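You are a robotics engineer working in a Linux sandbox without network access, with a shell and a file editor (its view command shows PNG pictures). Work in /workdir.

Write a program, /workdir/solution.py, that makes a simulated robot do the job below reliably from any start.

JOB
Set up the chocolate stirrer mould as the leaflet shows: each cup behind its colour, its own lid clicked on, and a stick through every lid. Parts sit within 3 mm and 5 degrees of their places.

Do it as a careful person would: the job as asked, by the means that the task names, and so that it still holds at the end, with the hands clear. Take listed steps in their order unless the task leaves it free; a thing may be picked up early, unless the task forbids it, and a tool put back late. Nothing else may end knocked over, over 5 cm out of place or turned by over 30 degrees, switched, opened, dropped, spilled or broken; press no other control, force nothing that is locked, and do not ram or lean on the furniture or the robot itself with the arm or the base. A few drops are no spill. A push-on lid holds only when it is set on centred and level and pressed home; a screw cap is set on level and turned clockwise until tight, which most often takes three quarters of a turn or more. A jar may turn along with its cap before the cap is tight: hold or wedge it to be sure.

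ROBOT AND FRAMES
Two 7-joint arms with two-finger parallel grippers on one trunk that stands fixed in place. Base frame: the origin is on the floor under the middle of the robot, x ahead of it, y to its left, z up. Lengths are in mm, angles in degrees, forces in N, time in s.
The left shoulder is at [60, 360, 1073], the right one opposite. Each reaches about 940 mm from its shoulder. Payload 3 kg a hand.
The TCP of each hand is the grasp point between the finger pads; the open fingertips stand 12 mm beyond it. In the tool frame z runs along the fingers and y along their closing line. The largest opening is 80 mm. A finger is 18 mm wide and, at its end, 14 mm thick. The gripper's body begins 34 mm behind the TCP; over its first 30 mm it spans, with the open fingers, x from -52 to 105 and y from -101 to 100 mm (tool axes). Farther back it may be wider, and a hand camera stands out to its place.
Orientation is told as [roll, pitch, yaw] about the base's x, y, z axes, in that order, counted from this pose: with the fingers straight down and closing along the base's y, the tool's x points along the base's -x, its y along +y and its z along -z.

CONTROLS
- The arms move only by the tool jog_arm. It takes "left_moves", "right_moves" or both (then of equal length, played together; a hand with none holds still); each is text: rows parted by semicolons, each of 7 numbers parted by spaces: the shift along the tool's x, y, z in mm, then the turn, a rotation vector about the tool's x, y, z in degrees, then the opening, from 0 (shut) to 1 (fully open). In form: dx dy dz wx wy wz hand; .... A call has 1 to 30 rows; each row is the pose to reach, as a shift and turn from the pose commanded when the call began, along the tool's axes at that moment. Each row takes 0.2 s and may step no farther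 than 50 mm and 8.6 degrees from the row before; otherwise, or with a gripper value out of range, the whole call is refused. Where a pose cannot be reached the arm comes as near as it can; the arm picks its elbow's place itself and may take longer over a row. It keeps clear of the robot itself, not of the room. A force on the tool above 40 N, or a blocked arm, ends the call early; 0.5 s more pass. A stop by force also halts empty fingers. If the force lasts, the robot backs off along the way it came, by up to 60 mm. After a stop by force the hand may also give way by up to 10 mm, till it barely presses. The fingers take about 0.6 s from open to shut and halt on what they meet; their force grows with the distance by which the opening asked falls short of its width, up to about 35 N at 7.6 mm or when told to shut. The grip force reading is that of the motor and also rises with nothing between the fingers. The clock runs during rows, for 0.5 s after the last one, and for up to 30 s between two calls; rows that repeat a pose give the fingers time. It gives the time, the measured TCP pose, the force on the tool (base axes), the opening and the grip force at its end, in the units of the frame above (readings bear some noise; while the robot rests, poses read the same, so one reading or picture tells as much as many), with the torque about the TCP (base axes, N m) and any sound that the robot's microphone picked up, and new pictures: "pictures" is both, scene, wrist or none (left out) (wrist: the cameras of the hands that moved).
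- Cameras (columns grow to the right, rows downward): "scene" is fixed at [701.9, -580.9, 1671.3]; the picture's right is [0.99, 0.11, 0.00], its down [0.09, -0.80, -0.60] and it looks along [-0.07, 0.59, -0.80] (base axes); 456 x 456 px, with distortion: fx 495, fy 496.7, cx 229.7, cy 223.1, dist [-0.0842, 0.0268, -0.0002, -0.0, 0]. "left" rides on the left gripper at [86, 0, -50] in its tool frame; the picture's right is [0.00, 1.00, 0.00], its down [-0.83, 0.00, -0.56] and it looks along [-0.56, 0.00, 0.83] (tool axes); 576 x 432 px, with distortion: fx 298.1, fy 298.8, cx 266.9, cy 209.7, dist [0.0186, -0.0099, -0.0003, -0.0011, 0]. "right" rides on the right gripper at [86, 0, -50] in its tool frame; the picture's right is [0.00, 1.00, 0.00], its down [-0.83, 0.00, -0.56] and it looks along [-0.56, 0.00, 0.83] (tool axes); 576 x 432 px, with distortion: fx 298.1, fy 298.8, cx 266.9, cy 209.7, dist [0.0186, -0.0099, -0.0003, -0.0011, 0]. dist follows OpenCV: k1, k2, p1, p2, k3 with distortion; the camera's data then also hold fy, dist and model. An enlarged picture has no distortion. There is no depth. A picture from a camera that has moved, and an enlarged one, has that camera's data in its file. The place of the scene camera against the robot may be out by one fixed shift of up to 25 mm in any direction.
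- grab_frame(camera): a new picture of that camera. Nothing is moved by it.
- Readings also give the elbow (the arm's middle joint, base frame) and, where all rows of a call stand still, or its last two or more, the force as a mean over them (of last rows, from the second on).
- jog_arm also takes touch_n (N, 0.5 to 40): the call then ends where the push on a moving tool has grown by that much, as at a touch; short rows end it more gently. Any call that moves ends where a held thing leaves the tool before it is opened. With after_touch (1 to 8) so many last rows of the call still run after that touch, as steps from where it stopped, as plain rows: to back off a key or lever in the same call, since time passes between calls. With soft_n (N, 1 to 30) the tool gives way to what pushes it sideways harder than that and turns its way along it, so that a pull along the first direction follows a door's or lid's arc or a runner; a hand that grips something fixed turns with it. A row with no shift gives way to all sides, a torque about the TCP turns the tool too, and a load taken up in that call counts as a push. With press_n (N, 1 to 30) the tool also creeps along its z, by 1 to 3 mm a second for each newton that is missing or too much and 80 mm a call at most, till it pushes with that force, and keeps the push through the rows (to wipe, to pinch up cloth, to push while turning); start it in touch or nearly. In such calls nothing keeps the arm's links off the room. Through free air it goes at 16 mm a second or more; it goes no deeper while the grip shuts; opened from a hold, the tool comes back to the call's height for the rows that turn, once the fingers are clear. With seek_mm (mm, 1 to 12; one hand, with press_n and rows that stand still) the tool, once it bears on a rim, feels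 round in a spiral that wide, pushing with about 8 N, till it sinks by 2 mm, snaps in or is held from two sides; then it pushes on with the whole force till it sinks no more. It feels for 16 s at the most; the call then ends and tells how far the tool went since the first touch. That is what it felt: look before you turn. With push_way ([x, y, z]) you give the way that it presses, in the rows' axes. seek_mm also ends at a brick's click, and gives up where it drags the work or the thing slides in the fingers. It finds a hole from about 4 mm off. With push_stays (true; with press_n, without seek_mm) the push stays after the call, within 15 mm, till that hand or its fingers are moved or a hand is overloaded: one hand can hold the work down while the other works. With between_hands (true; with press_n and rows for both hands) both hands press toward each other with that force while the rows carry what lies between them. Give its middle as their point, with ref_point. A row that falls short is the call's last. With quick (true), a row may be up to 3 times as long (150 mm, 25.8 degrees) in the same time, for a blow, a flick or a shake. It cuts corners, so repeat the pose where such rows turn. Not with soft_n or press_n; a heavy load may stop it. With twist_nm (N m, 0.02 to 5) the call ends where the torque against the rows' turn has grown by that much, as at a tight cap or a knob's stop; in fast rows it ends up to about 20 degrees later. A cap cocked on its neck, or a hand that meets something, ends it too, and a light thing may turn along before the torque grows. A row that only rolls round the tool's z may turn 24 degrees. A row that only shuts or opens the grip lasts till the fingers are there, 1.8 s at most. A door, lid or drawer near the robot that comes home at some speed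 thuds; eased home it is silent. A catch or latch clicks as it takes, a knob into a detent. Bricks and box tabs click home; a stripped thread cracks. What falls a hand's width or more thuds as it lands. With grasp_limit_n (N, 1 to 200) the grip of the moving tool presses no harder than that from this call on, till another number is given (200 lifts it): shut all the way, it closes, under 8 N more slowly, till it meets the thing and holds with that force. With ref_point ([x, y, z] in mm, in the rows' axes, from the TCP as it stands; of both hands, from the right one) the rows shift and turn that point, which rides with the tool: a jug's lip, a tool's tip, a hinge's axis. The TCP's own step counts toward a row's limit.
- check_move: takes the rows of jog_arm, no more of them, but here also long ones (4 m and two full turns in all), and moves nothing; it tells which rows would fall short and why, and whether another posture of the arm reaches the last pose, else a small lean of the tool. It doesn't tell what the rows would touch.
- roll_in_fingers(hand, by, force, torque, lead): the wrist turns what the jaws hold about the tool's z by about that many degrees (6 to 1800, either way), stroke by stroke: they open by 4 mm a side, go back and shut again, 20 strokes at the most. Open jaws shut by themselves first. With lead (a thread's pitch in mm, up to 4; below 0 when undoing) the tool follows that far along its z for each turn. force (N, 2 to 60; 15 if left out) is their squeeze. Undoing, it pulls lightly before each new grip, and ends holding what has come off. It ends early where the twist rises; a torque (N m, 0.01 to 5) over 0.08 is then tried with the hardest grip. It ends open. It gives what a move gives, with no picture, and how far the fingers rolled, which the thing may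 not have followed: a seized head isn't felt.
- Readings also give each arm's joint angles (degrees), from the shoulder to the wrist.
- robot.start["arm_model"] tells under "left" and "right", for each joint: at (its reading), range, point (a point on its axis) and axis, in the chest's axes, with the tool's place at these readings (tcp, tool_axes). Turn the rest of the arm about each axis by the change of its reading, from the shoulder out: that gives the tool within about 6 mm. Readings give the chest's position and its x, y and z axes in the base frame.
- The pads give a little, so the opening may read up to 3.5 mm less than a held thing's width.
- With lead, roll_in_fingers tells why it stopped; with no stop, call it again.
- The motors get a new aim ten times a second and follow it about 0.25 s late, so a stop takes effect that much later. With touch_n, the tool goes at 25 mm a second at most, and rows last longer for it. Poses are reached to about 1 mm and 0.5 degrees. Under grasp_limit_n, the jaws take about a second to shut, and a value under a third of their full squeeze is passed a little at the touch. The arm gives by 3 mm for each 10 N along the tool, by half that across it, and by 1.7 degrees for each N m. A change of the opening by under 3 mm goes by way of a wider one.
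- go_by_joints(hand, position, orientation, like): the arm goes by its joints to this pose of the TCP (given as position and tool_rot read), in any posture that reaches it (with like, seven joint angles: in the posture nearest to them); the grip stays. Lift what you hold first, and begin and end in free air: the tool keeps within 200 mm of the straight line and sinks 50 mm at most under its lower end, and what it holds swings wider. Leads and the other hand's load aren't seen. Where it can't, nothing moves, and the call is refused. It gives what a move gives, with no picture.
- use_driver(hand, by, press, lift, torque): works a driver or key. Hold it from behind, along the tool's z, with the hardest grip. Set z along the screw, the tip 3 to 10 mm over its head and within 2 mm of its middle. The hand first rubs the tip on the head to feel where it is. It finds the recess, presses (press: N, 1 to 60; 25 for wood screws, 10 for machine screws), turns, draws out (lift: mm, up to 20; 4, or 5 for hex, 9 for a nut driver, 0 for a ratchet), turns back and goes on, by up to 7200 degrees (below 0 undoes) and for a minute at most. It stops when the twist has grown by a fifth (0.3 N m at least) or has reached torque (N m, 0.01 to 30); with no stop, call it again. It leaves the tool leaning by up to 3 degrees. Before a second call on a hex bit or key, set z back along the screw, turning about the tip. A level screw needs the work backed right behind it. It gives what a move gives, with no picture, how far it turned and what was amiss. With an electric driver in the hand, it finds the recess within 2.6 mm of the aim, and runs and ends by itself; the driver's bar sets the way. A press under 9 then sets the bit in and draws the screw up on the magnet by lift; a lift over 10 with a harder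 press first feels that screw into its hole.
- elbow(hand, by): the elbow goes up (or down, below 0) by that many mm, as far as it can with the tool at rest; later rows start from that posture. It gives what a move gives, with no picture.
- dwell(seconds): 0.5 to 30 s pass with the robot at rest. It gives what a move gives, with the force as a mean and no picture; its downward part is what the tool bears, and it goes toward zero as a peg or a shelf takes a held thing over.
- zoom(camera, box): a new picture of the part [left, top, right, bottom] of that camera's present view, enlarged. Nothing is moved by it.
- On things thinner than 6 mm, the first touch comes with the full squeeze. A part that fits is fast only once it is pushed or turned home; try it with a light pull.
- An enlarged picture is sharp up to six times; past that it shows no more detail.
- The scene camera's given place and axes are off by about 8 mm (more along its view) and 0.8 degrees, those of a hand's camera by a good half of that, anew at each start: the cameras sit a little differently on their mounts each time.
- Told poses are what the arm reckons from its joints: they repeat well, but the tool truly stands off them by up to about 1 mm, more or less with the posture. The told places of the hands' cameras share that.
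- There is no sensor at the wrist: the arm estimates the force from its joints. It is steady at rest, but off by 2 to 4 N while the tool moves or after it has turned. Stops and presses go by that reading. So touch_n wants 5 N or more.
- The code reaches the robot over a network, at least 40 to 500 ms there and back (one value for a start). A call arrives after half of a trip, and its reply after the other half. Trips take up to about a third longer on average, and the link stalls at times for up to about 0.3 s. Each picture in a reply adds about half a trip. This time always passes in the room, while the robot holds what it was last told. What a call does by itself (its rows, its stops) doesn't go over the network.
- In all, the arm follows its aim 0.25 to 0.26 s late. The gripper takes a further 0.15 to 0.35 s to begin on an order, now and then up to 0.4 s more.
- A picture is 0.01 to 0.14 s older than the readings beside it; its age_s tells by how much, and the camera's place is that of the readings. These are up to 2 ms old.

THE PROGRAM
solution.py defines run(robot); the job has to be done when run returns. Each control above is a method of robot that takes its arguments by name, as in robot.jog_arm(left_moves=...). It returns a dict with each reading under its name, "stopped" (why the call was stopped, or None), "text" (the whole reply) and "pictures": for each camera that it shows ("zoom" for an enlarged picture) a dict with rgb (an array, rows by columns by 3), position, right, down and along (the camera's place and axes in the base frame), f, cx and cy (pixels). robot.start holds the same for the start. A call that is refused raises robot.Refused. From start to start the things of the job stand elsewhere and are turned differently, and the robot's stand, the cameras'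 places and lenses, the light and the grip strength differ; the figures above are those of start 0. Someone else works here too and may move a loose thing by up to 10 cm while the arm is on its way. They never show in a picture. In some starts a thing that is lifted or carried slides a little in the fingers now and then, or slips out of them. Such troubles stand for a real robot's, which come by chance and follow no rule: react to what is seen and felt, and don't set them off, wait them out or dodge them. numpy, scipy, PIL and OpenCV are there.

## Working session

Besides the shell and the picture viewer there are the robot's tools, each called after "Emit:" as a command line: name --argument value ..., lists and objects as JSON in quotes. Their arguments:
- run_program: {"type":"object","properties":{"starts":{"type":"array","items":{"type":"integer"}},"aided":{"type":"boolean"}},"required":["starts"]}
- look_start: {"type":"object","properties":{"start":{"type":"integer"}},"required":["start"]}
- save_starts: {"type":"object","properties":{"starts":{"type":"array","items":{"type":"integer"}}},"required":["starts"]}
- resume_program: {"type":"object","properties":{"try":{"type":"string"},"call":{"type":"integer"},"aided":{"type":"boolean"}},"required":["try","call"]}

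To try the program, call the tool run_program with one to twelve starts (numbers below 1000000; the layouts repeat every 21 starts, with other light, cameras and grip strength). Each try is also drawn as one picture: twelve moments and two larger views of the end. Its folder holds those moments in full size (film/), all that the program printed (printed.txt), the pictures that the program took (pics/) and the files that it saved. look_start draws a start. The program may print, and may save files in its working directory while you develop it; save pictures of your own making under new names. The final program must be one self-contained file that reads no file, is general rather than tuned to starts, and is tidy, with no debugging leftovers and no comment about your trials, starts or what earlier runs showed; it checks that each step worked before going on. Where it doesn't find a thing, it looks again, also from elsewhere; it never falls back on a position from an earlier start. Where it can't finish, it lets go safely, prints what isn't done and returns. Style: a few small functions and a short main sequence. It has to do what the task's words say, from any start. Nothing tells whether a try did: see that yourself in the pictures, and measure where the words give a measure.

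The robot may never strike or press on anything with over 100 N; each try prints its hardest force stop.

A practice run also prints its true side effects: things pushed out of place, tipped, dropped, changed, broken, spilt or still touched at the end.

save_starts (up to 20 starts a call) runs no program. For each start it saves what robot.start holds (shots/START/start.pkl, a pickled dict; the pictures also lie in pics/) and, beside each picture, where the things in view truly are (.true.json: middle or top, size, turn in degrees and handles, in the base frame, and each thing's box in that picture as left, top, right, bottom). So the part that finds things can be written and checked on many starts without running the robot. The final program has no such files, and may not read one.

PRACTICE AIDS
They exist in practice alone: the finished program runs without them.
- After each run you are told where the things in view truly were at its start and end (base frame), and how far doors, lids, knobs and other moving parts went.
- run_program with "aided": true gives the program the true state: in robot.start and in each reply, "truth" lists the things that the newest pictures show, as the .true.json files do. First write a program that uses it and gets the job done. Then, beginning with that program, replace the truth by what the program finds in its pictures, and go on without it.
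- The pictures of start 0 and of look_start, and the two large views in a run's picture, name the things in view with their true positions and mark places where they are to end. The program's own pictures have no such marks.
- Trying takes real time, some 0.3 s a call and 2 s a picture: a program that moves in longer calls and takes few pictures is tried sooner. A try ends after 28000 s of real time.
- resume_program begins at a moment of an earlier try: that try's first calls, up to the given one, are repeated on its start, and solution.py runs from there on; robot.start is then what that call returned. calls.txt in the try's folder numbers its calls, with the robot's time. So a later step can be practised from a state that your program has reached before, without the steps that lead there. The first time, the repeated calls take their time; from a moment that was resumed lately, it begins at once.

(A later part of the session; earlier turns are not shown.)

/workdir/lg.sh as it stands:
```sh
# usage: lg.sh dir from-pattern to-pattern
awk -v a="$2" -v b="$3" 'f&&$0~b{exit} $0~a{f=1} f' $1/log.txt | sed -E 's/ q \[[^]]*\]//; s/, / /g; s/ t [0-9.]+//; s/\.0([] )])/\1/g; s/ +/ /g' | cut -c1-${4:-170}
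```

```bash
cd /workdir && sed -n '214,252p' runs/023_start1/log.txt | grep -v colour | sed -E 's/, / /g; s/ t [0-9.]+//; s/\.0([] )])/\1/g; s/ +/ /g' | cut -c1-150; grep -n "TRUTH green cup" runs/023_start1/log.txt | sed -n '14,30p' | sed -E 's/\.0//g; s/ +TRUTH green cup//' | tr '\n' ' '
```

```text
 [('stand' [726 -7 849]) ('leaflet' [745 70 849]) ('green cup' [581 -11 864]) ('orange cup' [617 -150 849]) ('cream cup' [489 83 849]) ('brown cup' [5
> pick green cup cpu 50
PLAN pick cost 58 heading 81 tilt 30 roll 0 w 33.8 sw 0 regrip 11 gaps [10.5 10.8 12. ]
 #113 jog [520 -1 1230] [0.1 33.8 -135] F [1 -0.6 -2.8] op 0 q [-7 -18 40 121 26 41 -205] 
 #114 go_ [520.4 -1.2 1229.9] [0.2 34.1 -135.1] F [1.8 0.6 -1.8] op 0 q [-69 35 118 120 -43 47 -159] 
 #115 jog [574.9 -41.5 950] [-0.2 29.7 -99.1] F [0.5 0.7 -1.6] op 43.4 q [-48 57 78 124 -54 36 -202] 
 match v56 CUP [580.6 -9.6 865.4] d [-0.7 1.8 1. ] lean 81 su 0.85/0.83 n2
 #118 jog [582.7 4.3 914.3] [-0.1 30.2 -99.1] F [1.3 -0.4 -1.8] op 43.4 q [-37 59 71 118 -58 32 -198] 
 match v57 CUP [580.4 -9.7 865.4] d [-0.2 -0.1 1. ] lean 81.2 su 0.97/0.97 n2
 #121 jog [582.7 4.8 874.4] [-0.1 30.2 -99.1] F [1.3 2.2 -0.9] op 43.4 q [-34 61 66 117 -61 28 -198] {'touch_n': 10} 
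 TRUTH green cup [(585 8 868 0 81)]
 #122 jog [583.3 3.3 874.7] [0.2 29.6 -99.3] F [0.5 3.6 -1.2] op 43.4 q [-34 61 66 117 -61 28 -197] 
 #124 jog [582.6 4.3 874.3] [0.2 30.1 -99.3] F [0.6 2.7 -1.4] op 43.4 q [-34 61 66 117 -62 28 -197] 
 #126 jog [582.6 4.3 874.4] [0.2 30.1 -99.3] F [0.7 3.1 -1.4] op 32.6 q [-34 61 66 117 -62 28 -197] {'grasp_limit_n': 12} 
 TRUTH green cup [(583 9 868 0 81)]
 #127 jog [582.6 4.2 884.5] [0.2 30.1 -99.3] F [0.9 2.2 -1.2] op 32.6 q [-34 60 67 117 -61 29 -197] 
 TRUTH green cup [(583 9 878 0 81)]
> regrip cpu 50
PLAN set_down cost 26 heading -19 tilt 51 roll -0 w 40.4 sw 0 regrip 0 gaps [ 9.2 12. 12. ]
 #128 jog [464.3 10.3 888.9] [0 50.8 161.6] F [0.4 -0.6 0.5] op 32.6 q [-3 30 59 131 -95 69 -42] 
 TRUTH green cup [(470 9 885 0 60)]
 #129 jog [465 10.9 876.7] [0 51.3 161] F [0.8 -0.5 0.4] op 32.6 q [-1 32 57 130 -96 71 -40] {'touch_n': 10} 
 TRUTH green cup [(471 9 873 0 60)]
> tip_up 50 0
 #130 jog [465 10.9 876.6] [0 51.3 161] F [0.5 -0.1 0.5] op 32.8 q [-1 32 57 130 -97 71 -40] {'grasp_limit_n': 4.0} 
 #131 jog [448.2 16.7 870.9] [0 51.5 161] F [0.5 -1.4 5.6] op 32.8 q [1 33 57 131 -96 72 -38] 
 TRUTH green cup [(456 14 873 0 56)]
> let_go cpu 51
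 #132 jog [448.1 16.8 869.8] [-0.5 51.2 160.6] F [-0.4 -0.4 1.7] op 47.8 q [1 33 57 131 -96 72 -38] 
 TRUTH green cup [(469 10 869 0 81)]
 #133 jog [447.5 16.2 894.4] [-0.5 51.2 160.6] F [-0.8 0.4 1.3] op 47.8 q [-2 30 60 132 -93 71 -41] 
 #134 jog [405.1 31 909.6] [-0.5 51.2 160.6] F [-1.9 0.1 2.6] op 47.8 q [-1 27 65 133 -88 73 -40] 
> survey cpu 51
 #135 jog [363 45.1 1080.1] [-0.6 51.2 160.6] F [-0.8 0.6 0.9] op 47.8 q [-38 20 112 131 -71 82 -56] 
 #136 jog [619.7 -89.4 1190.1] [0.1 34 -155] F [-2.8 1.4 0.1] op 47.8 q [-56 59 110 114 -77 67 -136] 
 match v59 PLATE [724.9 -6.4 889.2] d [-1.4 0.7 0.1] lean 0 su 0.93/0.93 n2
 match v60 BLOCK [584.4 122.5 850.4] d [-1.3 0.2 1.3] lean 0 su 0.99/0.99 n2
334: [(523, -5, 873, 0, 12)] 338: [(519, -7, 869, 0, 0)] 389: [(519, -7, 870, 0, 0)] 391: [(519, -6, 880, 0, 0)] 395: [(731, -58, 939, 0, 0)] 399: [(777, -56, 929, 0, 0)] 402: [(776, -57, 922, 0, 0)] 406: [(777, -56, 890, 0, 0)] 409: [(776, -57, 889, 0, 0)] 
```

```bash
cd /workdir && ls && cat mk.sh && wc -l src/* && cat src/a*.py src/b*.py
```

```text
__pycache__
ba0.pkl
ba0.py
ba1.py
cams.py
col0.py
ed.py
f0.py
f1.py
f2.py
f3.py
fallen.pkl
final.py
fing0.py
g0.py
g1.py
g2.py
ik0.py
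lf0.py
lg.sh
lib0.py
mk.sh
mont.py
off.py
old
ov0.py
p0.py
p1.py
p2.py
p3.py
p4.py
p5.py
pics
rs.py
runs
shots
show.py
sl.py
sm.py
solution.py
src
start0
sv.py
t1.py
t2.py
t3.py
t4.py
t5.py
t6.py
t7.py
t8.py
t9.py
tab.py
th.py
cd /workdir; cat src/a_geom.py src/b_vis.py src/c_arm.py src/d_kit.py src/e_job.py > final.py; cat final.py src/z_dev.py > solution.py; python3 -m py_compile solution.py; wc -l final.py
  268 src/a_geom.py
  174 src/b_vis.py
  197 src/c_arm.py
  219 src/d_kit.py
  340 src/e_job.py
   11 src/x_exp.py
   21 src/y_drop.py
   88 src/z_dev.py
 1318 total
"""Set up the chocolate stirrer mould: plate, cups, lids, then sticks.

The right hand does all of it, leaning forward with its camera on the far side, so that
the camera looks down on both the part in the fingers and the place where it goes.
Lengths are in mm, angles in degrees; a pose is a 4x4 matrix in the base frame.
"""
import copy
import functools
import itertools
from dataclasses import dataclass
from typing import NamedTuple

import cv2
import numpy as np
from scipy.optimize import least_squares
from scipy.spatial.transform import Rotation


class Trouble(Exception):
    """A step did not work out."""


# ---------------------------------------------------------------- poses

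UP = np.array([0.0, 0.0, 1.0])


def shift(x=0.0, y=0.0, z=0.0):
    pose = np.eye(4)
    pose[:3, 3] = x, y, z
    return pose


def turn(x=0.0, y=0.0, z=0.0):
    """The turn by this rotation vector."""
    pose = np.eye(4)
    pose[:3, :3] = cv2.Rodrigues(np.radians([x, y, z]))[0]
    return pose


def rotvec(pose):
    return Rotation.from_matrix(pose[:3, :3]).as_rotvec(degrees=True)


def inv(pose):
    return np.linalg.inv(pose)


def apply(pose, points):
    return np.asarray(points, float) @ pose[:3, :3].T + pose[:3, 3]


def spot(pose):
    return pose[:3, 3].copy()


def moved_to(pose, point):
    return shift(*(point - spot(pose))) @ pose


def turned(pose, rotation, point):
    """The pose turned by the rotation vector about this point."""
    return shift(*point) @ turn(*rotation) @ shift(*-point) @ pose


def spun(pose, angle, about=(0, 0, 0)):
    """The pose turned about the upright through this point of it."""
    return turned(pose, angle * UP, apply(pose, about))


def bearing(vector):
    return np.degrees(np.arctan2(vector[1], vector[0]))


def length(vectors):
    return np.linalg.norm(vectors, axis=-1)


def unit(vectors):
    return vectors / np.maximum(length(vectors), 1e-9)[..., None]


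def lean(pose):
    """How far the pose's z axis is from upright."""
    return np.degrees(np.arccos(np.clip(pose[2, 2], -1, 1)))


def has_fallen(pose):
    return lean(pose) > 45


# ---------------------------------------------------------------- shapes

class Prism(NamedTuple):
    """An upright cylinder (radius r) or box (half sides a, b)."""
    z0: float
    z1: float
    r: float = 0.0
    a: float = 0.0
    b: float = 0.0
    x: float = 0.0
    y: float = 0.0

    def distance(self, points):
        dx, dy = abs(points[..., 0] - self.x) - self.a, abs(points[..., 1] - self.y) - self.b
        dz = np.maximum(self.z0 - points[..., 2], points[..., 2] - self.z1)
        return corner_distance(corner_distance(dx, dy) - self.r, dz)

    def perimeter(self):
        """Points round the footprint and their outward normals."""
        if self.r:
            angles = np.linspace(0, 2 * np.pi, int(24 + 2.4 * self.r), endpoint=False)
            normals = np.c_[np.cos(angles), np.sin(angles), 0 * angles]
            return normals * self.r + (self.x, self.y, 0), normals
        rows = [(s * self.a, t, 0, s, 0, 0) for s in (-1, 1)
                for t in np.linspace(2 - self.b, self.b - 2, int(8 + self.b / 2))]
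        rows += [(t, s * self.b, 0, 0, s, 0) for s in (-1, 1)
                 for t in np.linspace(2 - self.a, self.a - 2, int(8 + self.a / 2))]
        return np.array(rows)[:, :3] + (self.x, self.y, 0), np.array(rows)[:, 3:]

    def skin(self):
        """Points all over the surface."""
        half = np.array([self.a + self.r, self.b + self.r, (self.z1 - self.z0) / 2])
        ticks = [np.linspace(-h, h, int(2 * h / np.clip(half.max() / 4, 4, 10)) + 2) for h in half]
        points = np.array(list(itertools.product(*ticks)))
        points = points[(abs(points) == half).any(axis=1)]
        if self.r:
            points[:, :2] /= np.maximum(length(points[:, :2]) / self.r, 1)[:, None]
        return points + (self.x, self.y, self.z0 + half[2])


def corner_distance(u, v):
    return np.hypot(np.maximum(u, 0), np.maximum(v, 0)) + np.minimum(np.maximum(u, v), 0)


class Shape(NamedTuple):
    solids: tuple = ()
    bores: tuple = ()
    plain: tuple = ()       # solids that only take up room
    profile: tuple = ()     # (radius, height) round a turned part, for its outline when it has fallen over
    lines: tuple = ()       # if any, they are looked for instead of the outline

    @property
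    def round(self):
        return self.solids[0].r > 0

    @property
    def top(self):
        return self.bounds()[1][2] * UP

    @functools.cache
    def skin(self):
        return np.vstack([prism.skin() for prism in self.solids + self.plain])

    @functools.cache
    def bounds(self):
        return self.skin().min(axis=0), self.skin().max(axis=0)

    def foot(self, pose):
        """The lowest point of the shape at this pose."""
        points = apply(pose, self.skin())
        return points[points[:, 2] < points[:, 2].min() + 0.3].mean(axis=0)

    def resting(self, pose):
        """The pose moved so that the shape touches the level of the origin, with its middle over that."""
        return shift(*-apply(pose, self.top / 2)[:2], -self.foot(pose)[2]) @ pose

    def distance(self, points, most):
        """How far the points are from the shape, up to that much."""
        near = ((points > self.bounds()[0] - most) & (points < self.bounds()[1] + most)).all(axis=-1)
        distances = np.full(near.shape, float(most))
        if near.any():
            solid = np.min([prism.distance(points[near]) for prism in self.solids + self.plain], axis=0)
            bores = [bore._replace(z0=bore.z0 - 99 * (bore.z0 <= 0), z1=bore.z1 + 99) for bore in self.bores]
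            distances[near] = np.max([solid] + [-bore.distance(points[near]) for bore in bores], axis=0)
        return np.minimum(distances, most)

    def hides(self, points, eye, margin):
        """Which points the shape covers as seen from the eye."""
        steps = np.r_[np.geomspace(0.003, 0.1, 14), np.linspace(0.12, 0.9, 45)]
        rays = points[:, None] + (eye - points)[:, None] * steps[:, None]
        return self.distance(rays, 1).min(axis=1) < margin

    def edges(self, pose, eye):
        """Points and tangents, in the shape's frame, of the outline and of the bores' mouths as seen from the eye."""
        if self.lines:
            starts, ends = np.array(self.lines).transpose(1, 0, 2)
            points = np.linspace(0.88 * starts + 0.12 * ends, 0.15 * starts + 0.85 * ends, 20, axis=1)
            return points.reshape(-1, 3), np.repeat(unit(ends - starts), 20, axis=0)
        eye = apply(inv(pose), eye)
        points, tangents = map(np.vstack, self.turned_edges(eye) if has_fallen(pose) else self.prism_edges(eye))
        shown = ~self.hides(points, eye, -0.5 if has_fallen(pose) else -0.05)
        return points[shown], tangents[shown]

    def prism_edges(self, eye):
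        points, tangents = [], []
        for prism in self.solids + self.bores:
            bore = prism in self.bores
            foot, normals = prism.perimeter()
            facing = ((eye - foot) * normals).sum(axis=1) * (-1 if bore else 1)
            for z, cap in ((prism.z0, eye[2] < prism.z0), (prism.z1, eye[2] > prism.z1)):
                keep = (((facing > 0) != cap) | (bore and cap)) & (not (bore and 0 < z < prism.z1))
                points.append(foot[keep] + z * UP)
                tangents.append(np.cross(UP, normals[keep]))
            if prism.r and not bore:
                heights = np.arange(prism.z0 + 1, prism.z1, 1.5 / max(length(unit(eye)[:2]), 0.1))
                for i in np.flatnonzero(facing * np.roll(facing, 1) < 0):
                    points.append(foot[i if abs(facing[i]) < abs(facing[i - 1]) else i - 1] + np.outer(heights, UP))
                    tangents.append(np.tile(UP, (len(heights), 1)))
        return points, tangents

    def turned_edges(self, eye):
        outward = Prism(0, 0, 12).perimeter()[1]
        rings = np.array([radius * outward + z * UP for radius, z in self.profile])
        along, across = np.diff(rings, axis=0), np.cross(UP, outward)
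        facing = (np.cross(across, along) * (eye - rings[1:])).sum(axis=2) > 0
        sharp = (np.cross(unit(along[1:]), unit(along[:-1])) * across).sum(axis=2) > 0.8
        ring, i = np.nonzero((facing[1:] != facing[:-1]) | (sharp & facing[1:]))
        points, tangents = [rings[ring + 1, i]], [across[i]]
        for ring, i in zip(*np.nonzero(facing != np.roll(facing, 1, axis=1))):
            steps = np.arange(0.7, length(along[ring, i]), 1.5)
            points.append(rings[ring, i] + np.outer(steps, unit(along[ring, i])))
            tangents.append(np.tile(unit(along[ring, i]), (len(steps), 1)))
        return points, tangents


def looks_round(shape, pose):
    return shape.round and abs(pose[2, 2]) > 0.99


SEATS = (72.0, 24.0, -24.0, -72.0)
PINS = (-108.0, 108.0)
PLATE = Shape((Prism(0.3, 9.6, a=117.9, b=25.9),),
              tuple(Prism(0, 9.6, 17.7, x=x) for x in SEATS) + tuple(Prism(0, 9.6, 4.5, x=x) for x in PINS))
STAND = Shape(tuple(Prism(8, 39.5, a=9.8, b=25.8, x=x) for x in PINS), (),
              tuple(Prism(40, 57, 4, x=x) for x in PINS)
              + (Prism(0, 7.9, a=118, b=30), Prism(0, 22, a=97, b=1.5, y=-27.5)))
CUP = Shape((Prism(29.6, 38.5, 20.4),), (Prism(4, 39, 15.1),), (Prism(8.5, 30, 16.9), Prism(0, 8.5, 14.3)),
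            ((0, 0), (14.3, 0), (16.9, 8.5), (16.9, 29.6), (20.4, 29.6), (20.4, 38.5), (15.1, 38.5), (15.1, 38)))
LID = Shape((Prism(5.8, 13.5, 19.4),), (Prism(0.1, 14, 5.1),), (Prism(0, 6, 13.6),),
            ((3.3, 0.5), (3.3, 0), (13.3, 0), (14.2, 5.8), (19.4, 5.8), (19.4, 13.5), (5.1, 13.5)))
STICK = Shape((Prism(76, 88.8, 6.9), Prism(0, 76, 3)), (), (Prism(88, 90, 5.5),),
              ((0.5, 0), (2.7, 1.6), (2.7, 73.6), (7, 77.1), (7, 88.8), (5.5, 90), (0, 90)))
RESTS = {CUP: (0, 81, 180), LID: (0, 180), STICK: (87,)}    # the leans at which they can lie on the table
BLOCK = Shape((Prism(1.5, 28, a=38, b=35.9),))
BLOCK_HOLES = tuple(shift(x, y, 6) for x in (24, -24) for y in (-22, 22))
TABLE = Shape(plain=(Prism(-60, 0, a=700, b=700),))
LEAFLET = Shape(plain=(Prism(-60, 3, a=213, b=150, y=150),),
                lines=tuple(((x, y, 0), (x + 140, y, 0)) for x in (-210, -70, 70) for y in (4, 12.5))
                + tuple(((x, 5, 0), (x, 65, 0)) for x in (-210, -200, -100, 50, 200, 210)))
LEAFLET_SLOPE = turn(x=60)

PAD_LINES = {-1: (((8.35, -9.49, 10.19), (8.35, -9.43, -4.66)), ((8.45, -8.05, -5.21), (-8.5, -8.06, -5.19)),
                  ((-8.5, -7.85, -5.27), (-9.07, 0.17, -4.75)), ((4.96, 0.02, 12.91), (7.41, -9.52, 11.28))),
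             1: (((8.75, 9.46, 9.09), (8.94, 9.4, -5.22)), ((8.91, 7.98, -5.41), (-8.03, 8.1, -5.35)),
                 ((-8.11, 8.11, -5.47), (-9.13, 0.22, -4.73)), ((6.6, 0.09, 11.87), (6.37, 8.99, 12.24)))}
PALM = Shape(plain=(Prism(-40, -34, a=17, b=101), Prism(-52, -40, a=21, b=101), Prism(-64, -52, a=25, b=101),
                    Prism(-100, -64, a=31, b=101), Prism(-83, -46, a=11, b=25, x=-41), Prism(-200, -100, 55),
                    Prism(-76, -42, a=19, b=15, x=99), Prism(-100, -60, a=30, b=15, x=60)))


def fingers(opening):
    """The two fingers in the tool's frame, with the outlines of their pads as the hand's camera sees them."""
    steps = ((-5.5, 12, 8.8, 0, 14), (-14, -5.5, 9.5, 8, 19), (-24, -14, 10, 11, 23), (-36, -24, 10.5, 12, 27))
    return Shape(plain=tuple(Prism(z0, z1, a=a, b=(y1 - y0) / 2, y=side * (opening + y0 + y1) / 2)
                             for z0, z1, a, y0, y1 in steps for side in (-1, 1)),
                 lines=tuple(tuple((x, y + side * opening / 2, z) for x, y, z in line)
                             for side, lines in PAD_LINES.items() for line in lines))


# ---------------------------------------------------------------- seeing

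class View:
    """An undistorted picture, the pose of its camera and the (shape, pose) pairs that stand in its way."""

    def __init__(self, picture, correction, covers=()):
        told = shift(*picture["position"])
        told[:3, :3] = np.c_[picture["right"], picture["down"], picture["along"]]
        self.camera = told @ correction
        self.eye = spot(self.camera)
        self.f, self.centre = picture["f"], np.array([picture["cx"], picture["cy"]])
        self.rgb = cv2.GaussianBlur(np.float32(picture["rgb"]), (0, 0), 0.65 + self.f / 2000)
        self.lab = cv2.cvtColor(self.rgb / 255, cv2.COLOR_RGB2Lab) * np.float32([1, 2, 2])
        self.grain = np.median(length(np.diff(self.lab[::3], axis=1)))
        self.size = np.array(self.rgb.shape[1::-1])
        self.covers = list(covers)

    def past(self, covers):
        """The same view with more things in its way."""
        view = copy.copy(self)
        view.covers = self.covers + covers
        return view

    def project(self, points):
        local = apply(inv(self.camera), points)
        return local[..., :2] / np.maximum(local[..., 2:], 1) * self.f + self.centre

    def scale(self, point):
        """Pixels per mm at this point."""
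        return self.f / max(apply(inv(self.camera), point)[2], 1)

    def frames(self, pixels):
        return ((pixels > 4) & (pixels < self.size - 5)).all(axis=-1)

    def shows(self, points):
        shown = self.frames(self.project(points))
        for shape, pose in self.covers:
            shown &= ~shape.hides(apply(inv(pose), points), apply(inv(pose), self.eye), margin=0.7)
        return shown

    def colours(self, points):
        """The colours at those of the points that are in sight."""
        return sample(self.rgb, self.project(points)[None])[0][self.shows(points)]


def sample(image, pixels):
    return cv2.remap(image, np.float32(pixels), None, cv2.INTER_CUBIC, borderMode=cv2.BORDER_REPLICATE)


def edge_map(view, middle, half, cell):
    """Edge directions, as doubled angles, on a level grid round the middle."""
    ticks = np.arange(-half, half + 1) * cell
    pixels = view.project(middle + np.stack(np.broadcast_arrays(ticks[None], ticks[:, None], 0.0), axis=-1))
    flat = sample(cv2.GaussianBlur(view.lab, (0, 0), max(0.4 * cell * view.scale(middle), 0.1)), pixels)
    gx, gy = cv2.Sobel(flat, -1, 1, 0) / 8, cv2.Sobel(flat, -1, 0, 1) / 8
    xx, yy, xy = (gx * gx).sum(axis=2), (gy * gy).sum(axis=2), (gx * gy).sum(axis=2)
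    field = np.dstack([xx - yy, 2 * xy]) * (view.frames(pixels) / (xx + yy + 4))[..., None]
    return cv2.GaussianBlur(np.float32(field), (0, 0), 0.7)


def search(view, shape, pose, reach, turns=(0,), count=1, cell=0.25):
    """The best (score, pose) matches of the shape's edges, level with the pose and within reach of it."""
    eye = view.eye if reach <= 40 else spot(pose) + (0.1, 0.2, 5000)
    points = apply(pose, shape.edges(pose, eye)[0])
    middle = np.r_[apply(pose, shape.top / 2)[:2], np.median(points[:, 2])]
    cell = max(cell, min(max(reach / 40, 0.7 / view.scale(middle)), 1.2))
    span, size = int(reach / cell), int((1.3 * length(points - middle).max() + 3) / cell)
    field = edge_map(view, middle, span + size, cell)
    poses, scores = [spun(pose, angle, shape.top / 2) for angle in turns], []
    for pose in poses:
        points, tangents = shape.edges(pose, eye)
        rays = apply(pose, [points, points + 0.1 * tangents]) - eye
        first, second = (eye + rays * (middle[2] - eye[2]) / rays[..., 2:] - middle)[..., :2] / cell
        normal = 2 * np.arctan2(*(second - first).T)
        template = np.zeros((2 * size + 1, 2 * size + 1, 2), np.float32)
        columns, rows = np.clip(np.round(first).astype(int) + size, 0, 2 * size).T
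        np.add.at(template, (rows, columns), np.c_[np.cos(normal), -np.sin(normal)] / len(points))
        scores.append(cv2.matchTemplate(field, template, cv2.TM_CCORR))
    best, which, matches = np.max(scores, axis=0), np.argmax(scores, axis=0), []
    for _ in range(count):
        row, column = np.unravel_index(best.argmax(), best.shape)
        offset = shift((column - span) * cell, (row - span) * cell)
        matches.append((best[row, column], offset @ poses[which[row, column]]))
        cv2.circle(best, (int(column), int(row)), int(12 / cell), -1, -1)
    return matches


def nearest_edges(view, shape, pose, window):
    """Model points in sight, the picture's edges within the window of them, and scaled edge normals."""
    points, tangents = shape.edges(pose, view.eye)
    shown = view.shows(apply(pose, points))
    points, tangents = points[shown], tangents[shown]
    if len(points) == 0:
        return points, np.zeros((0, 2)), np.zeros((0, 2))
    pixels = view.project(apply(pose, points))
    normals = unit(view.project(apply(pose, points + 0.1 * tangents)) - pixels)[:, ::-1] * (1, -1)
    scale = view.scale(apply(pose, points).mean(axis=0))
    width = max(2.0, np.ceil(window * scale))
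    steps = np.arange(-width - 1, width + 1.1, 0.5)
    profiles = np.array([sample(view.lab, (pixels + aside * normals[:, ::-1] * (1, -1))[:, None]
                                + normals[:, None] * steps[:, None]) for aside in (-2, 0, 2)])
    slopes = length((profiles[:, :, 2:] - profiles[:, :, :-2]).mean(axis=0))
    before, here, after = slopes[:, :-2], slopes[:, 1:-1], slopes[:, 2:]
    clutter = 1.5 * view.grain + 0.2 * length(profiles[2] - profiles[0])[:, 2:-2]
    merit = ((here >= before) & (here > after) & (here > clutter)) * np.sqrt(here) * np.exp(-(steps[2:-2] / width) ** 2)
    pick = np.arange(len(points)), merit.argmax(axis=1)
    offsets = steps[2:-2] + 0.25 * (after - before) / np.maximum(2 * here - before - after, 1e-6)
    found = (merit[pick] > 0)[:, None]
    return points, pixels + normals * offsets[pick][:, None] * found, normals * found / scale


def fit(views, shape, pose, freedom, frame=None, windows=(1.6, 1.0, 0.6, 0.4)):
    """Move the pose until the shape's edges lie on those in the views.

    Freedom is how far it may plausibly shift along and turn about the frame's axes.
    Gives the pose and the share of its edges that the views bear out.
    """
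    frame = shift(*spot(pose)) if frame is None else frame
    within = inv(frame) @ pose

    def posed(change):
        return frame @ shift(*(change * freedom)[:3]) @ turn(*(change * freedom)[3:]) @ within

    def misses(change):
        return np.concatenate([((view.project(apply(posed(change), points)) - pixels) * normals).sum(axis=1)
                               for view, (points, pixels, normals) in zip(views, pairs)])

    change = np.zeros(6)
    for window in windows:
        pairs = [nearest_edges(view, shape, posed(change), window) for view in views]
        miss, step = misses(change), np.zeros(6)
        if len(miss) < 15:
            return pose, 0.0
        slopes = np.array([misses(change + 0.001 * axis) - miss for axis in np.eye(6)]).T / 0.001
        for _ in range(6):
            weighted = slopes.T / (0.3 ** 2 * (1 + (4 * (miss + slopes @ step) / window) ** 2))
            step = -np.linalg.solve(weighted @ slopes + np.eye(6), weighted @ miss + change)
        change += step
    found = np.concatenate([length(normals) for _, _, normals in pairs])
    return posed(change), np.mean((found > 0) & (abs(misses(change)) < 0.25 + 0.5 * found))


def levelled(view, shape, pose, like):
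    """The pose that looks the same in the view but has the height and the lean of the other."""
    points = shape.edges(pose, view.eye)[0]
    middle = points[view.shows(apply(pose, points))].mean(axis=0)
    like = spun(like, rotvec(pose @ inv(like))[2])
    ray, point = apply(pose, middle) - view.eye, apply(like, middle)
    return shift(*(view.eye + ray * (point[2] - view.eye[2]) / ray[2] - point)) @ like


def camera_error(views, tool, opening, rough=False):
    """The change to the camera's pose that puts the finger pads where the tool is, and how well they match."""
    pads, seen = fingers(opening), tool
    for view in views:
        view.covers.clear()
    if rough:
        _, seen = max((search(views[0], pads, shift(z=z) @ tool, 18)[0] for z in range(-16, 17, 2)),
                      key=lambda match: match[0])
    seen, support = fit(views, pads, seen, (3, 3, 3, 0.1, 0.1, 0.5) if rough else (20, 20, 20, 8, 8, 8))
    return inv(views[0].camera) @ tool @ inv(seen) @ views[0].camera, support


TONES = {"brown": (0.28, 0.13, -0.87), "cream": (0.04, 0.14, 0.05), "orange": (0.53, 0.6, 0.0),
         "green": (-0.53, 0.2, -0.27)}


def colour_gaps(colours, whites):
    """How unlike each of the kit's colours these samples are, given samples of something white."""
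    red, green, blue = np.log((np.median(colours, axis=0) + 1) / (np.median(whites, axis=0) + 1))
    tone = np.array([red - green, green - blue, max(red, green, blue)])
    return {name: length((tone - wanted) * (1, 1, 0.5)) for name, wanted in TONES.items()}
```

```bash
cd /workdir && cat src/c*.py src/d*.py
```

```text
# ---------------------------------------------------------------- the arm

POINTING_DOWN = np.diag([-1.0, 1.0, -1.0, 1.0])
ELBOW_OUT = -35
FULL_OPENING = 80.0


def hand_pose(point, heading, tilt, roll=0.0):
    """The tool with its camera toward the heading and its fingers leaning that way by tilt."""
    return shift(*point) @ turn(z=heading) @ turn(x=roll) @ turn(z=180) @ turn(y=tilt) @ POINTING_DOWN


def backed_off(tool, height):
    """From here the camera sees, past the fingers, where they were."""
    return shift(*(45 * unit(np.cross(tool[:3, 1], UP)) + height * UP)) @ tool


def heading_of(tool):
    """The tool's heading, counted the way round that the wrist can turn."""
    return (bearing(tool[:3, 1]) + 340) % 360 - 250


def between(start, end, share):
    spin = heading_of(end) - heading_of(start)
    tilted = start @ turn(*rotvec(inv(spun(start, spin)) @ end) * share)
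    return shift(*share * (spot(end) - spot(start))) @ spun(tilted, spin * share)


def separation(first, second):
    return length(spot(first) - spot(second)) + length(rotvec(inv(first) @ second))


class Arm:
    def __init__(self, robot, side):
        self.robot, self.side = robot, side
        self.model = {key: np.array(value) for key, value in robot.start["arm_model"][side].items()}
        self.chest = shift(*robot.start["chest position"])
        self.chest[:3, :3] = np.transpose(robot.start["chest axes"])
        self.shoulder = apply(self.chest, self.model["point"][0])
        self.heard = ""
        self.note(robot.start)
        self.asked_opening = FULL_OPENING
        self.correction, self.calibrated = np.eye(4), False
        self.lens = View(robot.start["pictures"][side], self.correction)
        self.mount = inv(self.pose) @ self.lens.camera

    def note(self, reply):
        self.pose = shift(*reply[self.side + "_position"])
        self.pose[:3, :3] = Rotation.from_euler("xyz", reply[self.side + "_tool_rot"], degrees=True).as_matrix()
        self.pose = self.pose @ POINTING_DOWN
        self.opening = reply[self.side + "_opening"]
        self.force = np.array(reply[self.side + "_ft_force"])
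        self.joints = np.array(reply[self.side + "_joint angles"])
        self.still = False
        self.heard += str(reply.get("heard") or "")
        return reply

    def jog(self, changes, **options):
        rows = [np.r_[spot(change), rotvec(change), self.asked_opening / FULL_OPENING] for change in changes]
        text = "; ".join(" ".join(f"{value:.3f}" for value in row) for row in rows)
        return self.note(self.robot.jog_arm(**{self.side + "_moves": text}, **options))

    def move(self, *poses, pace=30, **options):
        """Go through the poses in straight lines. Tells whether a touch, if asked for, ended the move early."""
        path = []
        for start, end in zip((self.pose,) + poses, poses):
            tenth = inv(start) @ between(start, end, 0.1)
            rows = int(10 * max(length(spot(tenth)) / pace, length(rotvec(tenth)) / 6)) + 1
            path += [between(start, end, (row + 1) / rows) for row in range(rows)]
        while path:
            reply = self.jog([inv(self.pose) @ pose for pose in path[:30]], **options)
            if reply["stopped"] and "touch_n" not in options:
                raise Trouble(reply["stopped"])
            if reply["stopped"]:
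                return True
            misses = np.array([separation(self.pose, pose) for pose in path[:30]])
            path = path[np.flatnonzero(misses < misses.min() + 3)[-1] + 1:]
        if separation(self.pose, poses[-1]) > 20:
            raise Trouble("the arm fell short of a pose")
        return False

    def settle(self, pose, carried, tolerance):
        """Go to the pose and trim it till what is carried, given in the tool's frame, is that near its place."""
        for _ in range(6):
            self.move(pose, pace=10)
            self.rest()
            error = inv(pose @ carried) @ self.pose @ carried
            if length(spot(error)) < tolerance and length(rotvec(error)) < 2 * tolerance:
                break

    def lower(self, pose, force=10):
        """Feel the way down to the pose. Gives how far above it the tool was stopped."""
        height = np.inf
        while self.move(pose, pace=3, touch_n=force) and self.pose[2, 3] < height - 1.5:
            height = self.pose[2, 3]
            self.move(shift(z=2) @ self.pose)
        return self.pose[2, 3] - pose[2, 3]

    def grip(self, opening, **options):
        self.asked_opening = min(opening, FULL_OPENING)
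        return self.jog([np.eye(4)] * 3, **options)

    def rest(self):
        """Wait till the arm has come to rest."""
        if not self.still:
            self.note(self.robot.dwell(seconds=0.5))
        self.still = True

    def wrist(self, pose):
        """About where the forearm ends when the tool is at this pose."""
        behind, axis = apply(pose, (0, 0, -207)), pose[:3, 2]
        inward = self.shoulder - behind
        return behind + 88 * unit(inward - (inward @ axis) * axis)

    def twist(self, pose):
        return heading_of(pose) - bearing(spot(pose) - self.shoulder)

    def strain(self, pose):
        """How awkward the pose is for the arm; endless when it is out of reach."""
        stretch, twist = length(self.wrist(pose) - self.shoulder), self.twist(pose)
        return np.inf if stretch > 714 or twist > 50 else (twist / 30) ** 2 + max(stretch - 680, 0) ** 2 / 100

    def links(self, joints):
        """The tool's pose at these joint angles, and how far the elbow leans to the left."""
        chain, points = self.chest, []
        for point, axis, angle in zip(self.model["point"], self.model["axis"], joints - self.model["at"]):
            points.append(apply(chain, point))
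            chain = chain @ shift(*point) @ turn(*axis * angle) @ shift(*-point)
        tool = shift(*self.model["tcp"])
        tool[:3, :3] = self.model["tool_axes"].T
        outward, elbow = unit(points[4] - points[0]), points[3] - points[0]
        left = unit(np.cross(UP, outward))
        return chain @ tool, np.degrees(np.arctan2(elbow @ left, elbow @ np.cross(outward, left)))

    def posture(self, pose):
        """Joint angles for the pose with the elbow leaning out, which keeps the wrist off its stops."""
        def misses(joints, wanted):
            tool, elbow = self.links(joints)
            return np.r_[spot(tool) - spot(pose), 5 * rotvec(inv(tool) @ pose), elbow - wanted]

        guess = (bearing(spot(pose) - self.shoulder) - 50, 48, 60, 100, -55, 38, min(-145 - self.twist(pose), 100))
        low, high = (self.model["range"] + (8, -8)).T
        low[1] = 0
        for elbow in (ELBOW_OUT, ELBOW_OUT - 22):
            solution = least_squares(misses, guess, bounds=(low, high), max_nfev=20, ftol=0.01, args=(elbow,))
            if length(solution.fun) < 2:
                return solution.x
        return None

    def swing_to(self, pose):
        """Go to the pose by the joints, ending with the elbow out."""
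        joints = self.posture(pose)
        if joints is None:
            raise Trouble("a pose is out of the arm's reach")
        angles = Rotation.from_matrix((pose @ POINTING_DOWN)[:3, :3]).as_euler("xyz", degrees=True)
        return self.note(self.robot.go_by_joints(hand=self.side, position=spot(pose).tolist(),
                                                 orientation=angles.tolist(), like=joints.tolist()))

    def ease_elbow(self):
        """Bring the elbow back if it has wandered."""
        raised = shift(z=60) @ self.pose
        if abs(self.links(self.joints)[1] - ELBOW_OUT) > 9 and self.posture(raised) is not None:
            self.move(raised)
            self.swing_to(raised)

    def picture(self, points=None):
        """A view of all that the camera sees, or enlarged on these points."""
        low, high = np.zeros(2), self.lens.size
        if points is not None:
            self.lens.camera = self.pose @ self.mount @ self.correction
            pixels = np.clip(self.lens.project(np.array(points)), 0, self.lens.size)
            size = self.lens.size * np.clip((np.ptp(pixels, axis=0) / self.lens.size).max(), 1 / 6, 1)
            low = np.clip((pixels.min(axis=0) + pixels.max(axis=0) - size) / 2, 0, self.lens.size - size)
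            high = low + size
        reply = self.robot.zoom(camera=self.side, box=[int(round(edge)) for edge in (*low, *high)])
        return View(reply["pictures"]["zoom"], self.correction, [(fingers(self.opening), self.pose)])

    def look(self, points=None):
        self.rest()
        return self.picture(points)

    def calibrate(self):
        """Find how the camera truly sits on the hand from where it sees the finger pads."""
        self.correction = np.eye(4)
        self.correction, _ = camera_error([self.look()], self.pose, self.opening, rough=True)
        views = [self.picture(around(apply(self.pose, (0, side * (self.opening / 2 + 5), 2)), 11)) for side in (-1, 1)]
        change, support = camera_error(views, self.pose, self.opening)
        self.correction = self.correction @ change
        self.calibrated = support > 0.8


def around(points, margin):
    """The corners of a cube round each point."""
    corners = np.array(list(itertools.product((-margin, margin), repeat=3)))
    return (np.reshape(points, (-1, 1, 3)) + corners).reshape(-1, 3)


# ---------------------------------------------------------------- the kit and where it is

VIEWPOINTS = (hand_pose((620, -90, 1190), 25, 34), hand_pose((520, 0, 1170), 45, 34),
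              hand_pose((690, -230, 1150), 15, 34), hand_pose((520, -180, 1170), 25, 34))


@dataclass(eq=False)
class Thing:
    name: str
    shape: Shape
    colour: str = None
    base: "Thing" = None        # what it is to sit on
    seat: np.ndarray = None     # its place on that
    seated: bool = False
    loose: np.ndarray = None    # its pose till it is seated; None while it is lost

    @property
    def place(self):
        return None if self.seat is None or self.base.pose is None else self.base.pose @ self.seat

    @property
    def pose(self):
        return self.place if self.seated else self.loose

    @pose.setter
    def pose(self, pose):
        """What has been put together moves as one."""
        if self.seated:
            self.base.pose = None if pose is None else pose @ inv(self.seat)
        else:
            self.loose = pose

    def is_home(self, pose):
        """A stick is seen by its head, which moves twice as far as its middle when it leans."""
        return length(spot(pose) - spot(self.place)) < (5.5 if self.shape is STICK else 3) and lean(pose) < 5


class Kit:
    """What is known of the things on the table and of the one in the hand."""

    def __init__(self, arm):
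        self.arm, self.held, self.in_hand = arm, None, None
        self.regrip = ()    # the leans at which to set the held part down, if it needs a better hold
        self.table, self.leaflet = Thing("table", TABLE), Thing("leaflet", LEAFLET)
        self.stand, self.block = Thing("stand", STAND), Thing("stick block", BLOCK)
        self.plate = Thing("plate", PLATE, None, self.stand, shift(z=40))
        self.cups = [Thing(colour + " cup", CUP, colour, self.plate) for colour in TONES]
        self.lids = [Thing(cup.colour + " lid", LID, cup.colour, cup, shift(z=33.2)) for cup in self.cups]
        self.sticks = [Thing("stick for the " + lid.name, STICK, None, lid, shift(z=-29)) for lid in self.lids]
        self.whites, self.footholds = None, []

    @property
    def parts(self):
        return [self.plate] + self.cups + self.lids + self.sticks

    @property
    def known(self):
        things = [self.table, self.leaflet, self.stand, self.block] + self.parts
        return [thing for thing in things if thing.pose is not None]

    def others(self, *things):
        """The (shape, pose) of all else whose place is known, the table first."""
        return [(thing.shape, thing.pose) for thing in self.known if thing not in things]

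    def room(self, thing, pose):
        """How far the thing would be, at this pose, from the nearest other one."""
        return min([shape.distance(apply(inv(other) @ pose, thing.shape.skin()), 50).min()
                    for shape, other in self.others(thing, self.table)], default=50)

    def gaps(self, tool, opening, obstacles, load=np.zeros((0, 3))):
        """The room between each obstacle and the hand at this pose, with a load given as points on the tool."""
        bodies = ((apply(tool, np.vstack([fingers(opening).skin(), load])), 0), (apply(tool, PALM.skin()), 1),
                  (self.arm.wrist(tool)[None], 65))
        return np.array([min(shape.distance(apply(inv(pose), points), margin + 12).min() - margin
                             for points, margin in bodies) for shape, pose in obstacles])

    def travel(self, goal):
        """Go to the goal, or as near above it as there is room, over all that is in the way."""
        load = apply(self.in_hand, self.held.shape.skin()) if self.held else np.zeros((0, 3))
        opening, obstacles = round(max(self.arm.opening, self.arm.asked_opening)), self.others(self.held)

        def clear(pose, room):
            return pose[2, 3] > 1140 or (self.gaps(pose, opening, obstacles, load) > room).all()

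        while not clear(goal, 3):
            goal = shift(z=5) @ goal
        way = [self.arm.pose, goal]
        while not all(clear(between(*way, share), 9) for share in np.linspace(0, 1, 30)):
            floor = min(pose[2, 3] for pose in way) + 10
            way = [shift(z=max(floor - pose[2, 3], 0)) @ pose for pose in way]
        self.arm.move(way[0], way[0], way[1], way[1], goal)

    def look(self, shape=None, pose=None):
        """A view enlarged on the shape at this pose, or else the whole view."""
        view = self.arm.look(around(apply(pose, shape.skin()[::3]), 7) if shape else None)
        if self.held:
            self.held.pose = self.arm.pose @ self.in_hand
        return view

    def has_colour(self, view, thing, pose, slack=0.0):
        if thing.colour is None:
            return True
        top = view.colours(apply(pose, Prism(0, 0, 17.5).perimeter()[0] + thing.shape.top))
        gaps = colour_gaps(top, self.whites) if len(top) else None
        return gaps is not None and gaps[thing.colour] <= min(gaps.values()) + slack

    def match(self, thing, guess, level=True):
        """The thing's pose near the guess and level with it, or None if a close look does not show it there."""
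        view = self.look(thing.shape, guess)
        turns = (0,) if looks_round(thing.shape, guess) else np.arange(-2, 3) * (2.5 if thing.shape.round else 1)
        _, pose = search(view, thing.shape, guess, 7, turns)[0]
        known, thing.pose = thing.pose, guess
        view, thing.pose = view.past(self.others(thing, self.table)), known
        freedom = (3, 3, 0.5, 1, 1, 3 * (len(turns) > 1)) if thing.shape.round else (3, 3, 3, 0, 0, 2)
        pose, support = max((fit([view], thing.shape, start, freedom) for start in (guess, pose)), key=lambda f: f[1])
        needed = 0.5 if thing.shape is STICK and not has_fallen(guess) else 0.66
        if support < needed or not self.has_colour(view, thing, pose, 0.2):
            return None
        return levelled(view, thing.shape, pose, guess) if level else pose

    def locate(self, thing, level=True):
        """Take a close look at where the thing is now. If it is not taken as level, its height corrects all others."""
        pose = self.match(thing, thing.pose, level)
        if pose is None:
            raise Trouble(f"the {thing.name} is not where it was expected")
        rise = shift(z=pose[2, 3] - thing.pose[2, 3])
        for other in self.known:
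            other.loose = None if other.seated else rise @ other.loose
        thing.pose = pose

    def guesses(self, view, thing):
        """Where the thing may be: in its place, in the stick block or anywhere on the table, upright or fallen."""
        if thing.place is not None and thing.base.seated | (thing is self.plate):
            yield thing.place
        if thing.shape is STICK and self.block.pose is not None:
            yield from filter(self.has_no_stick, (self.block.pose @ hole for hole in BLOCK_HOLES))
        level = shift(*view.eye[:2], self.table.pose[2, 3] + (thing.seat[2, 3] if thing.seated else 0))
        turns = range(0, 360, 3) if thing.shape.round else range(0, 180, 2)
        for angle in RESTS.get(thing.shape, (0,)):
            rest = level @ thing.shape.resting(turn(x=angle)) if angle else level
            for _, guess in search(view, thing.shape, rest, 380, (0,) if looks_round(thing.shape, rest) else turns, 8):
                if self.has_colour(view, thing, guess) and self.room(thing, guess) > -2.5:
                    yield guess if thing.shape.round or guess[:2, 1] @ guess[:2, 3] > 0 else spun(guess, 180)

    def has_no_stick(self, hole):
        return all(length(spot(hole) - spot(pose)) > 15 for shape, pose in self.others(self.held) if shape is STICK)

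    def find(self, view, thing):
        poses = (self.match(thing, guess) for guess in self.guesses(view, thing))
        return next((pose for pose in poses if pose is not None), None)

    def find_table(self, view):
        """The table's height, roughly from the size of the lids and then from that of the plate, and its white."""
        under = shift(*view.eye[:2])
        rough = max(range(700, 1000, 6),
                    key=lambda z: sum(score for score, _ in search(view, LID, under @ shift(z=z), 330, count=3)))
        _, pose = search(view, PLATE, under @ shift(z=rough), 330, range(0, 180, 2))[0]
        guesses = [moved_to(pose, view.eye + (spot(pose) - view.eye) * share) for share in np.arange(0.92, 1.08, 0.005)]
        _, pose = max((search(view, PLATE, guess, 15, (-1, 0, 1))[0] for guess in guesses), key=lambda m: m[0])
        self.whites = view.colours(apply(pose, Prism(0, 0, 140).perimeter()[0]))
        self.table.pose = self.match(self.plate, pose, level=False)

    def find_leaflet(self, view):
        guesses = [self.stand.pose @ shift(x, y) @ LEAFLET_SLOPE for x in (-70, 0, 70) for y in (60, 130)]
        guesses += [] if self.leaflet.pose is None else [self.leaflet.pose]
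        _, pose = max((search(view, LEAFLET, guess, 40, range(-20, 21), cell=2)[0] for guess in guesses),
                      key=lambda m: m[0])
        score, pose = search(view, LEAFLET, pose, 10, np.linspace(-1, 1, 9))[0]
        if score > 0.3:
            self.leaflet.pose = pose

    def survey(self):
        """Find all that is not in the hand, from one viewpoint after another."""
        wanted = [self.plate, self.block] + [part for part in self.parts[1:] if not part.seated]
        wanted = [thing for thing in wanted + [self.stand] * (not self.plate.seated) if thing is not self.held]
        for viewpoint in VIEWPOINTS:
            self.travel(backed_off(self.arm.pose, max(1080 - self.arm.pose[2, 3], 0)))
            self.travel(viewpoint)
            if not self.arm.calibrated:
                self.arm.calibrate()
            view = self.look()
            if self.table.pose is None and self.arm.calibrated:
                self.find_table(view)
            if self.table.pose is None:
                continue
            for thing in wanted:
                thing.pose = None if thing.pose is None else self.match(thing, thing.pose)
            for thing in wanted:
                thing.pose = self.find(view, thing) if thing.pose is None else thing.pose
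            if self.stand.pose is not None:
                self.find_leaflet(view)
            wanted = [thing for thing in wanted if thing.pose is None]
            if not wanted and self.leaflet.pose is not None:
                self.footholds = self.footholds or [part.pose[:2, 3] for part in self.parts if part.shape is not STICK]
                return
        raise Trouble("could not find the " + ", ".join(thing.name for thing in wanted or [self.leaflet]))

    def free_spots(self, part):
        """The (cost, pose) of roomy spots for the part on the table, between places where things have stood."""
        poses = [moved_to(self.stand.pose, np.r_[(first + second) / 2, self.table.pose[2, 3]])
                 for first, second in itertools.combinations_with_replacement(self.footholds, 2)]
        costs = [length(pose[:2, 3] - self.footholds[0]) / 20 + (50 - self.room(part, pose)) ** 2 / 50 for pose in poses]
        return sorted(zip(costs, poses), key=lambda option: option[0])[:10]

    def read_labels(self):
        """Give each cup the seat behind the label of its colour, and order the parts from right to left."""
        self.travel(self.stand.pose @ hand_pose((-22, -160, 130), 82, 45))
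        self.locate(self.stand)
        view = self.look(STAND, self.stand.pose)
        whites = view.colours(apply(self.stand.pose, [(x, -42, 0) for x in range(-110, 111, 5)]))
        label = np.array([(x, -29, z) for x in range(-18, 19, 2) for z in range(10, 20, 2)])
        gaps = [colour_gaps(view.colours(apply(self.stand.pose @ shift(x), label)), whites) for x in SEATS]
        order = min(itertools.permutations(range(4)),
                    key=lambda order: sum(gap[self.cups[i].colour] for gap, i in zip(gaps, order)))
        self.cups, self.lids, self.sticks = ([parts[i] for i in order] for parts in (self.cups, self.lids, self.sticks))
        for cup, x in zip(self.cups, SEATS):
            cup.seat = shift(x, 0, -20)
```

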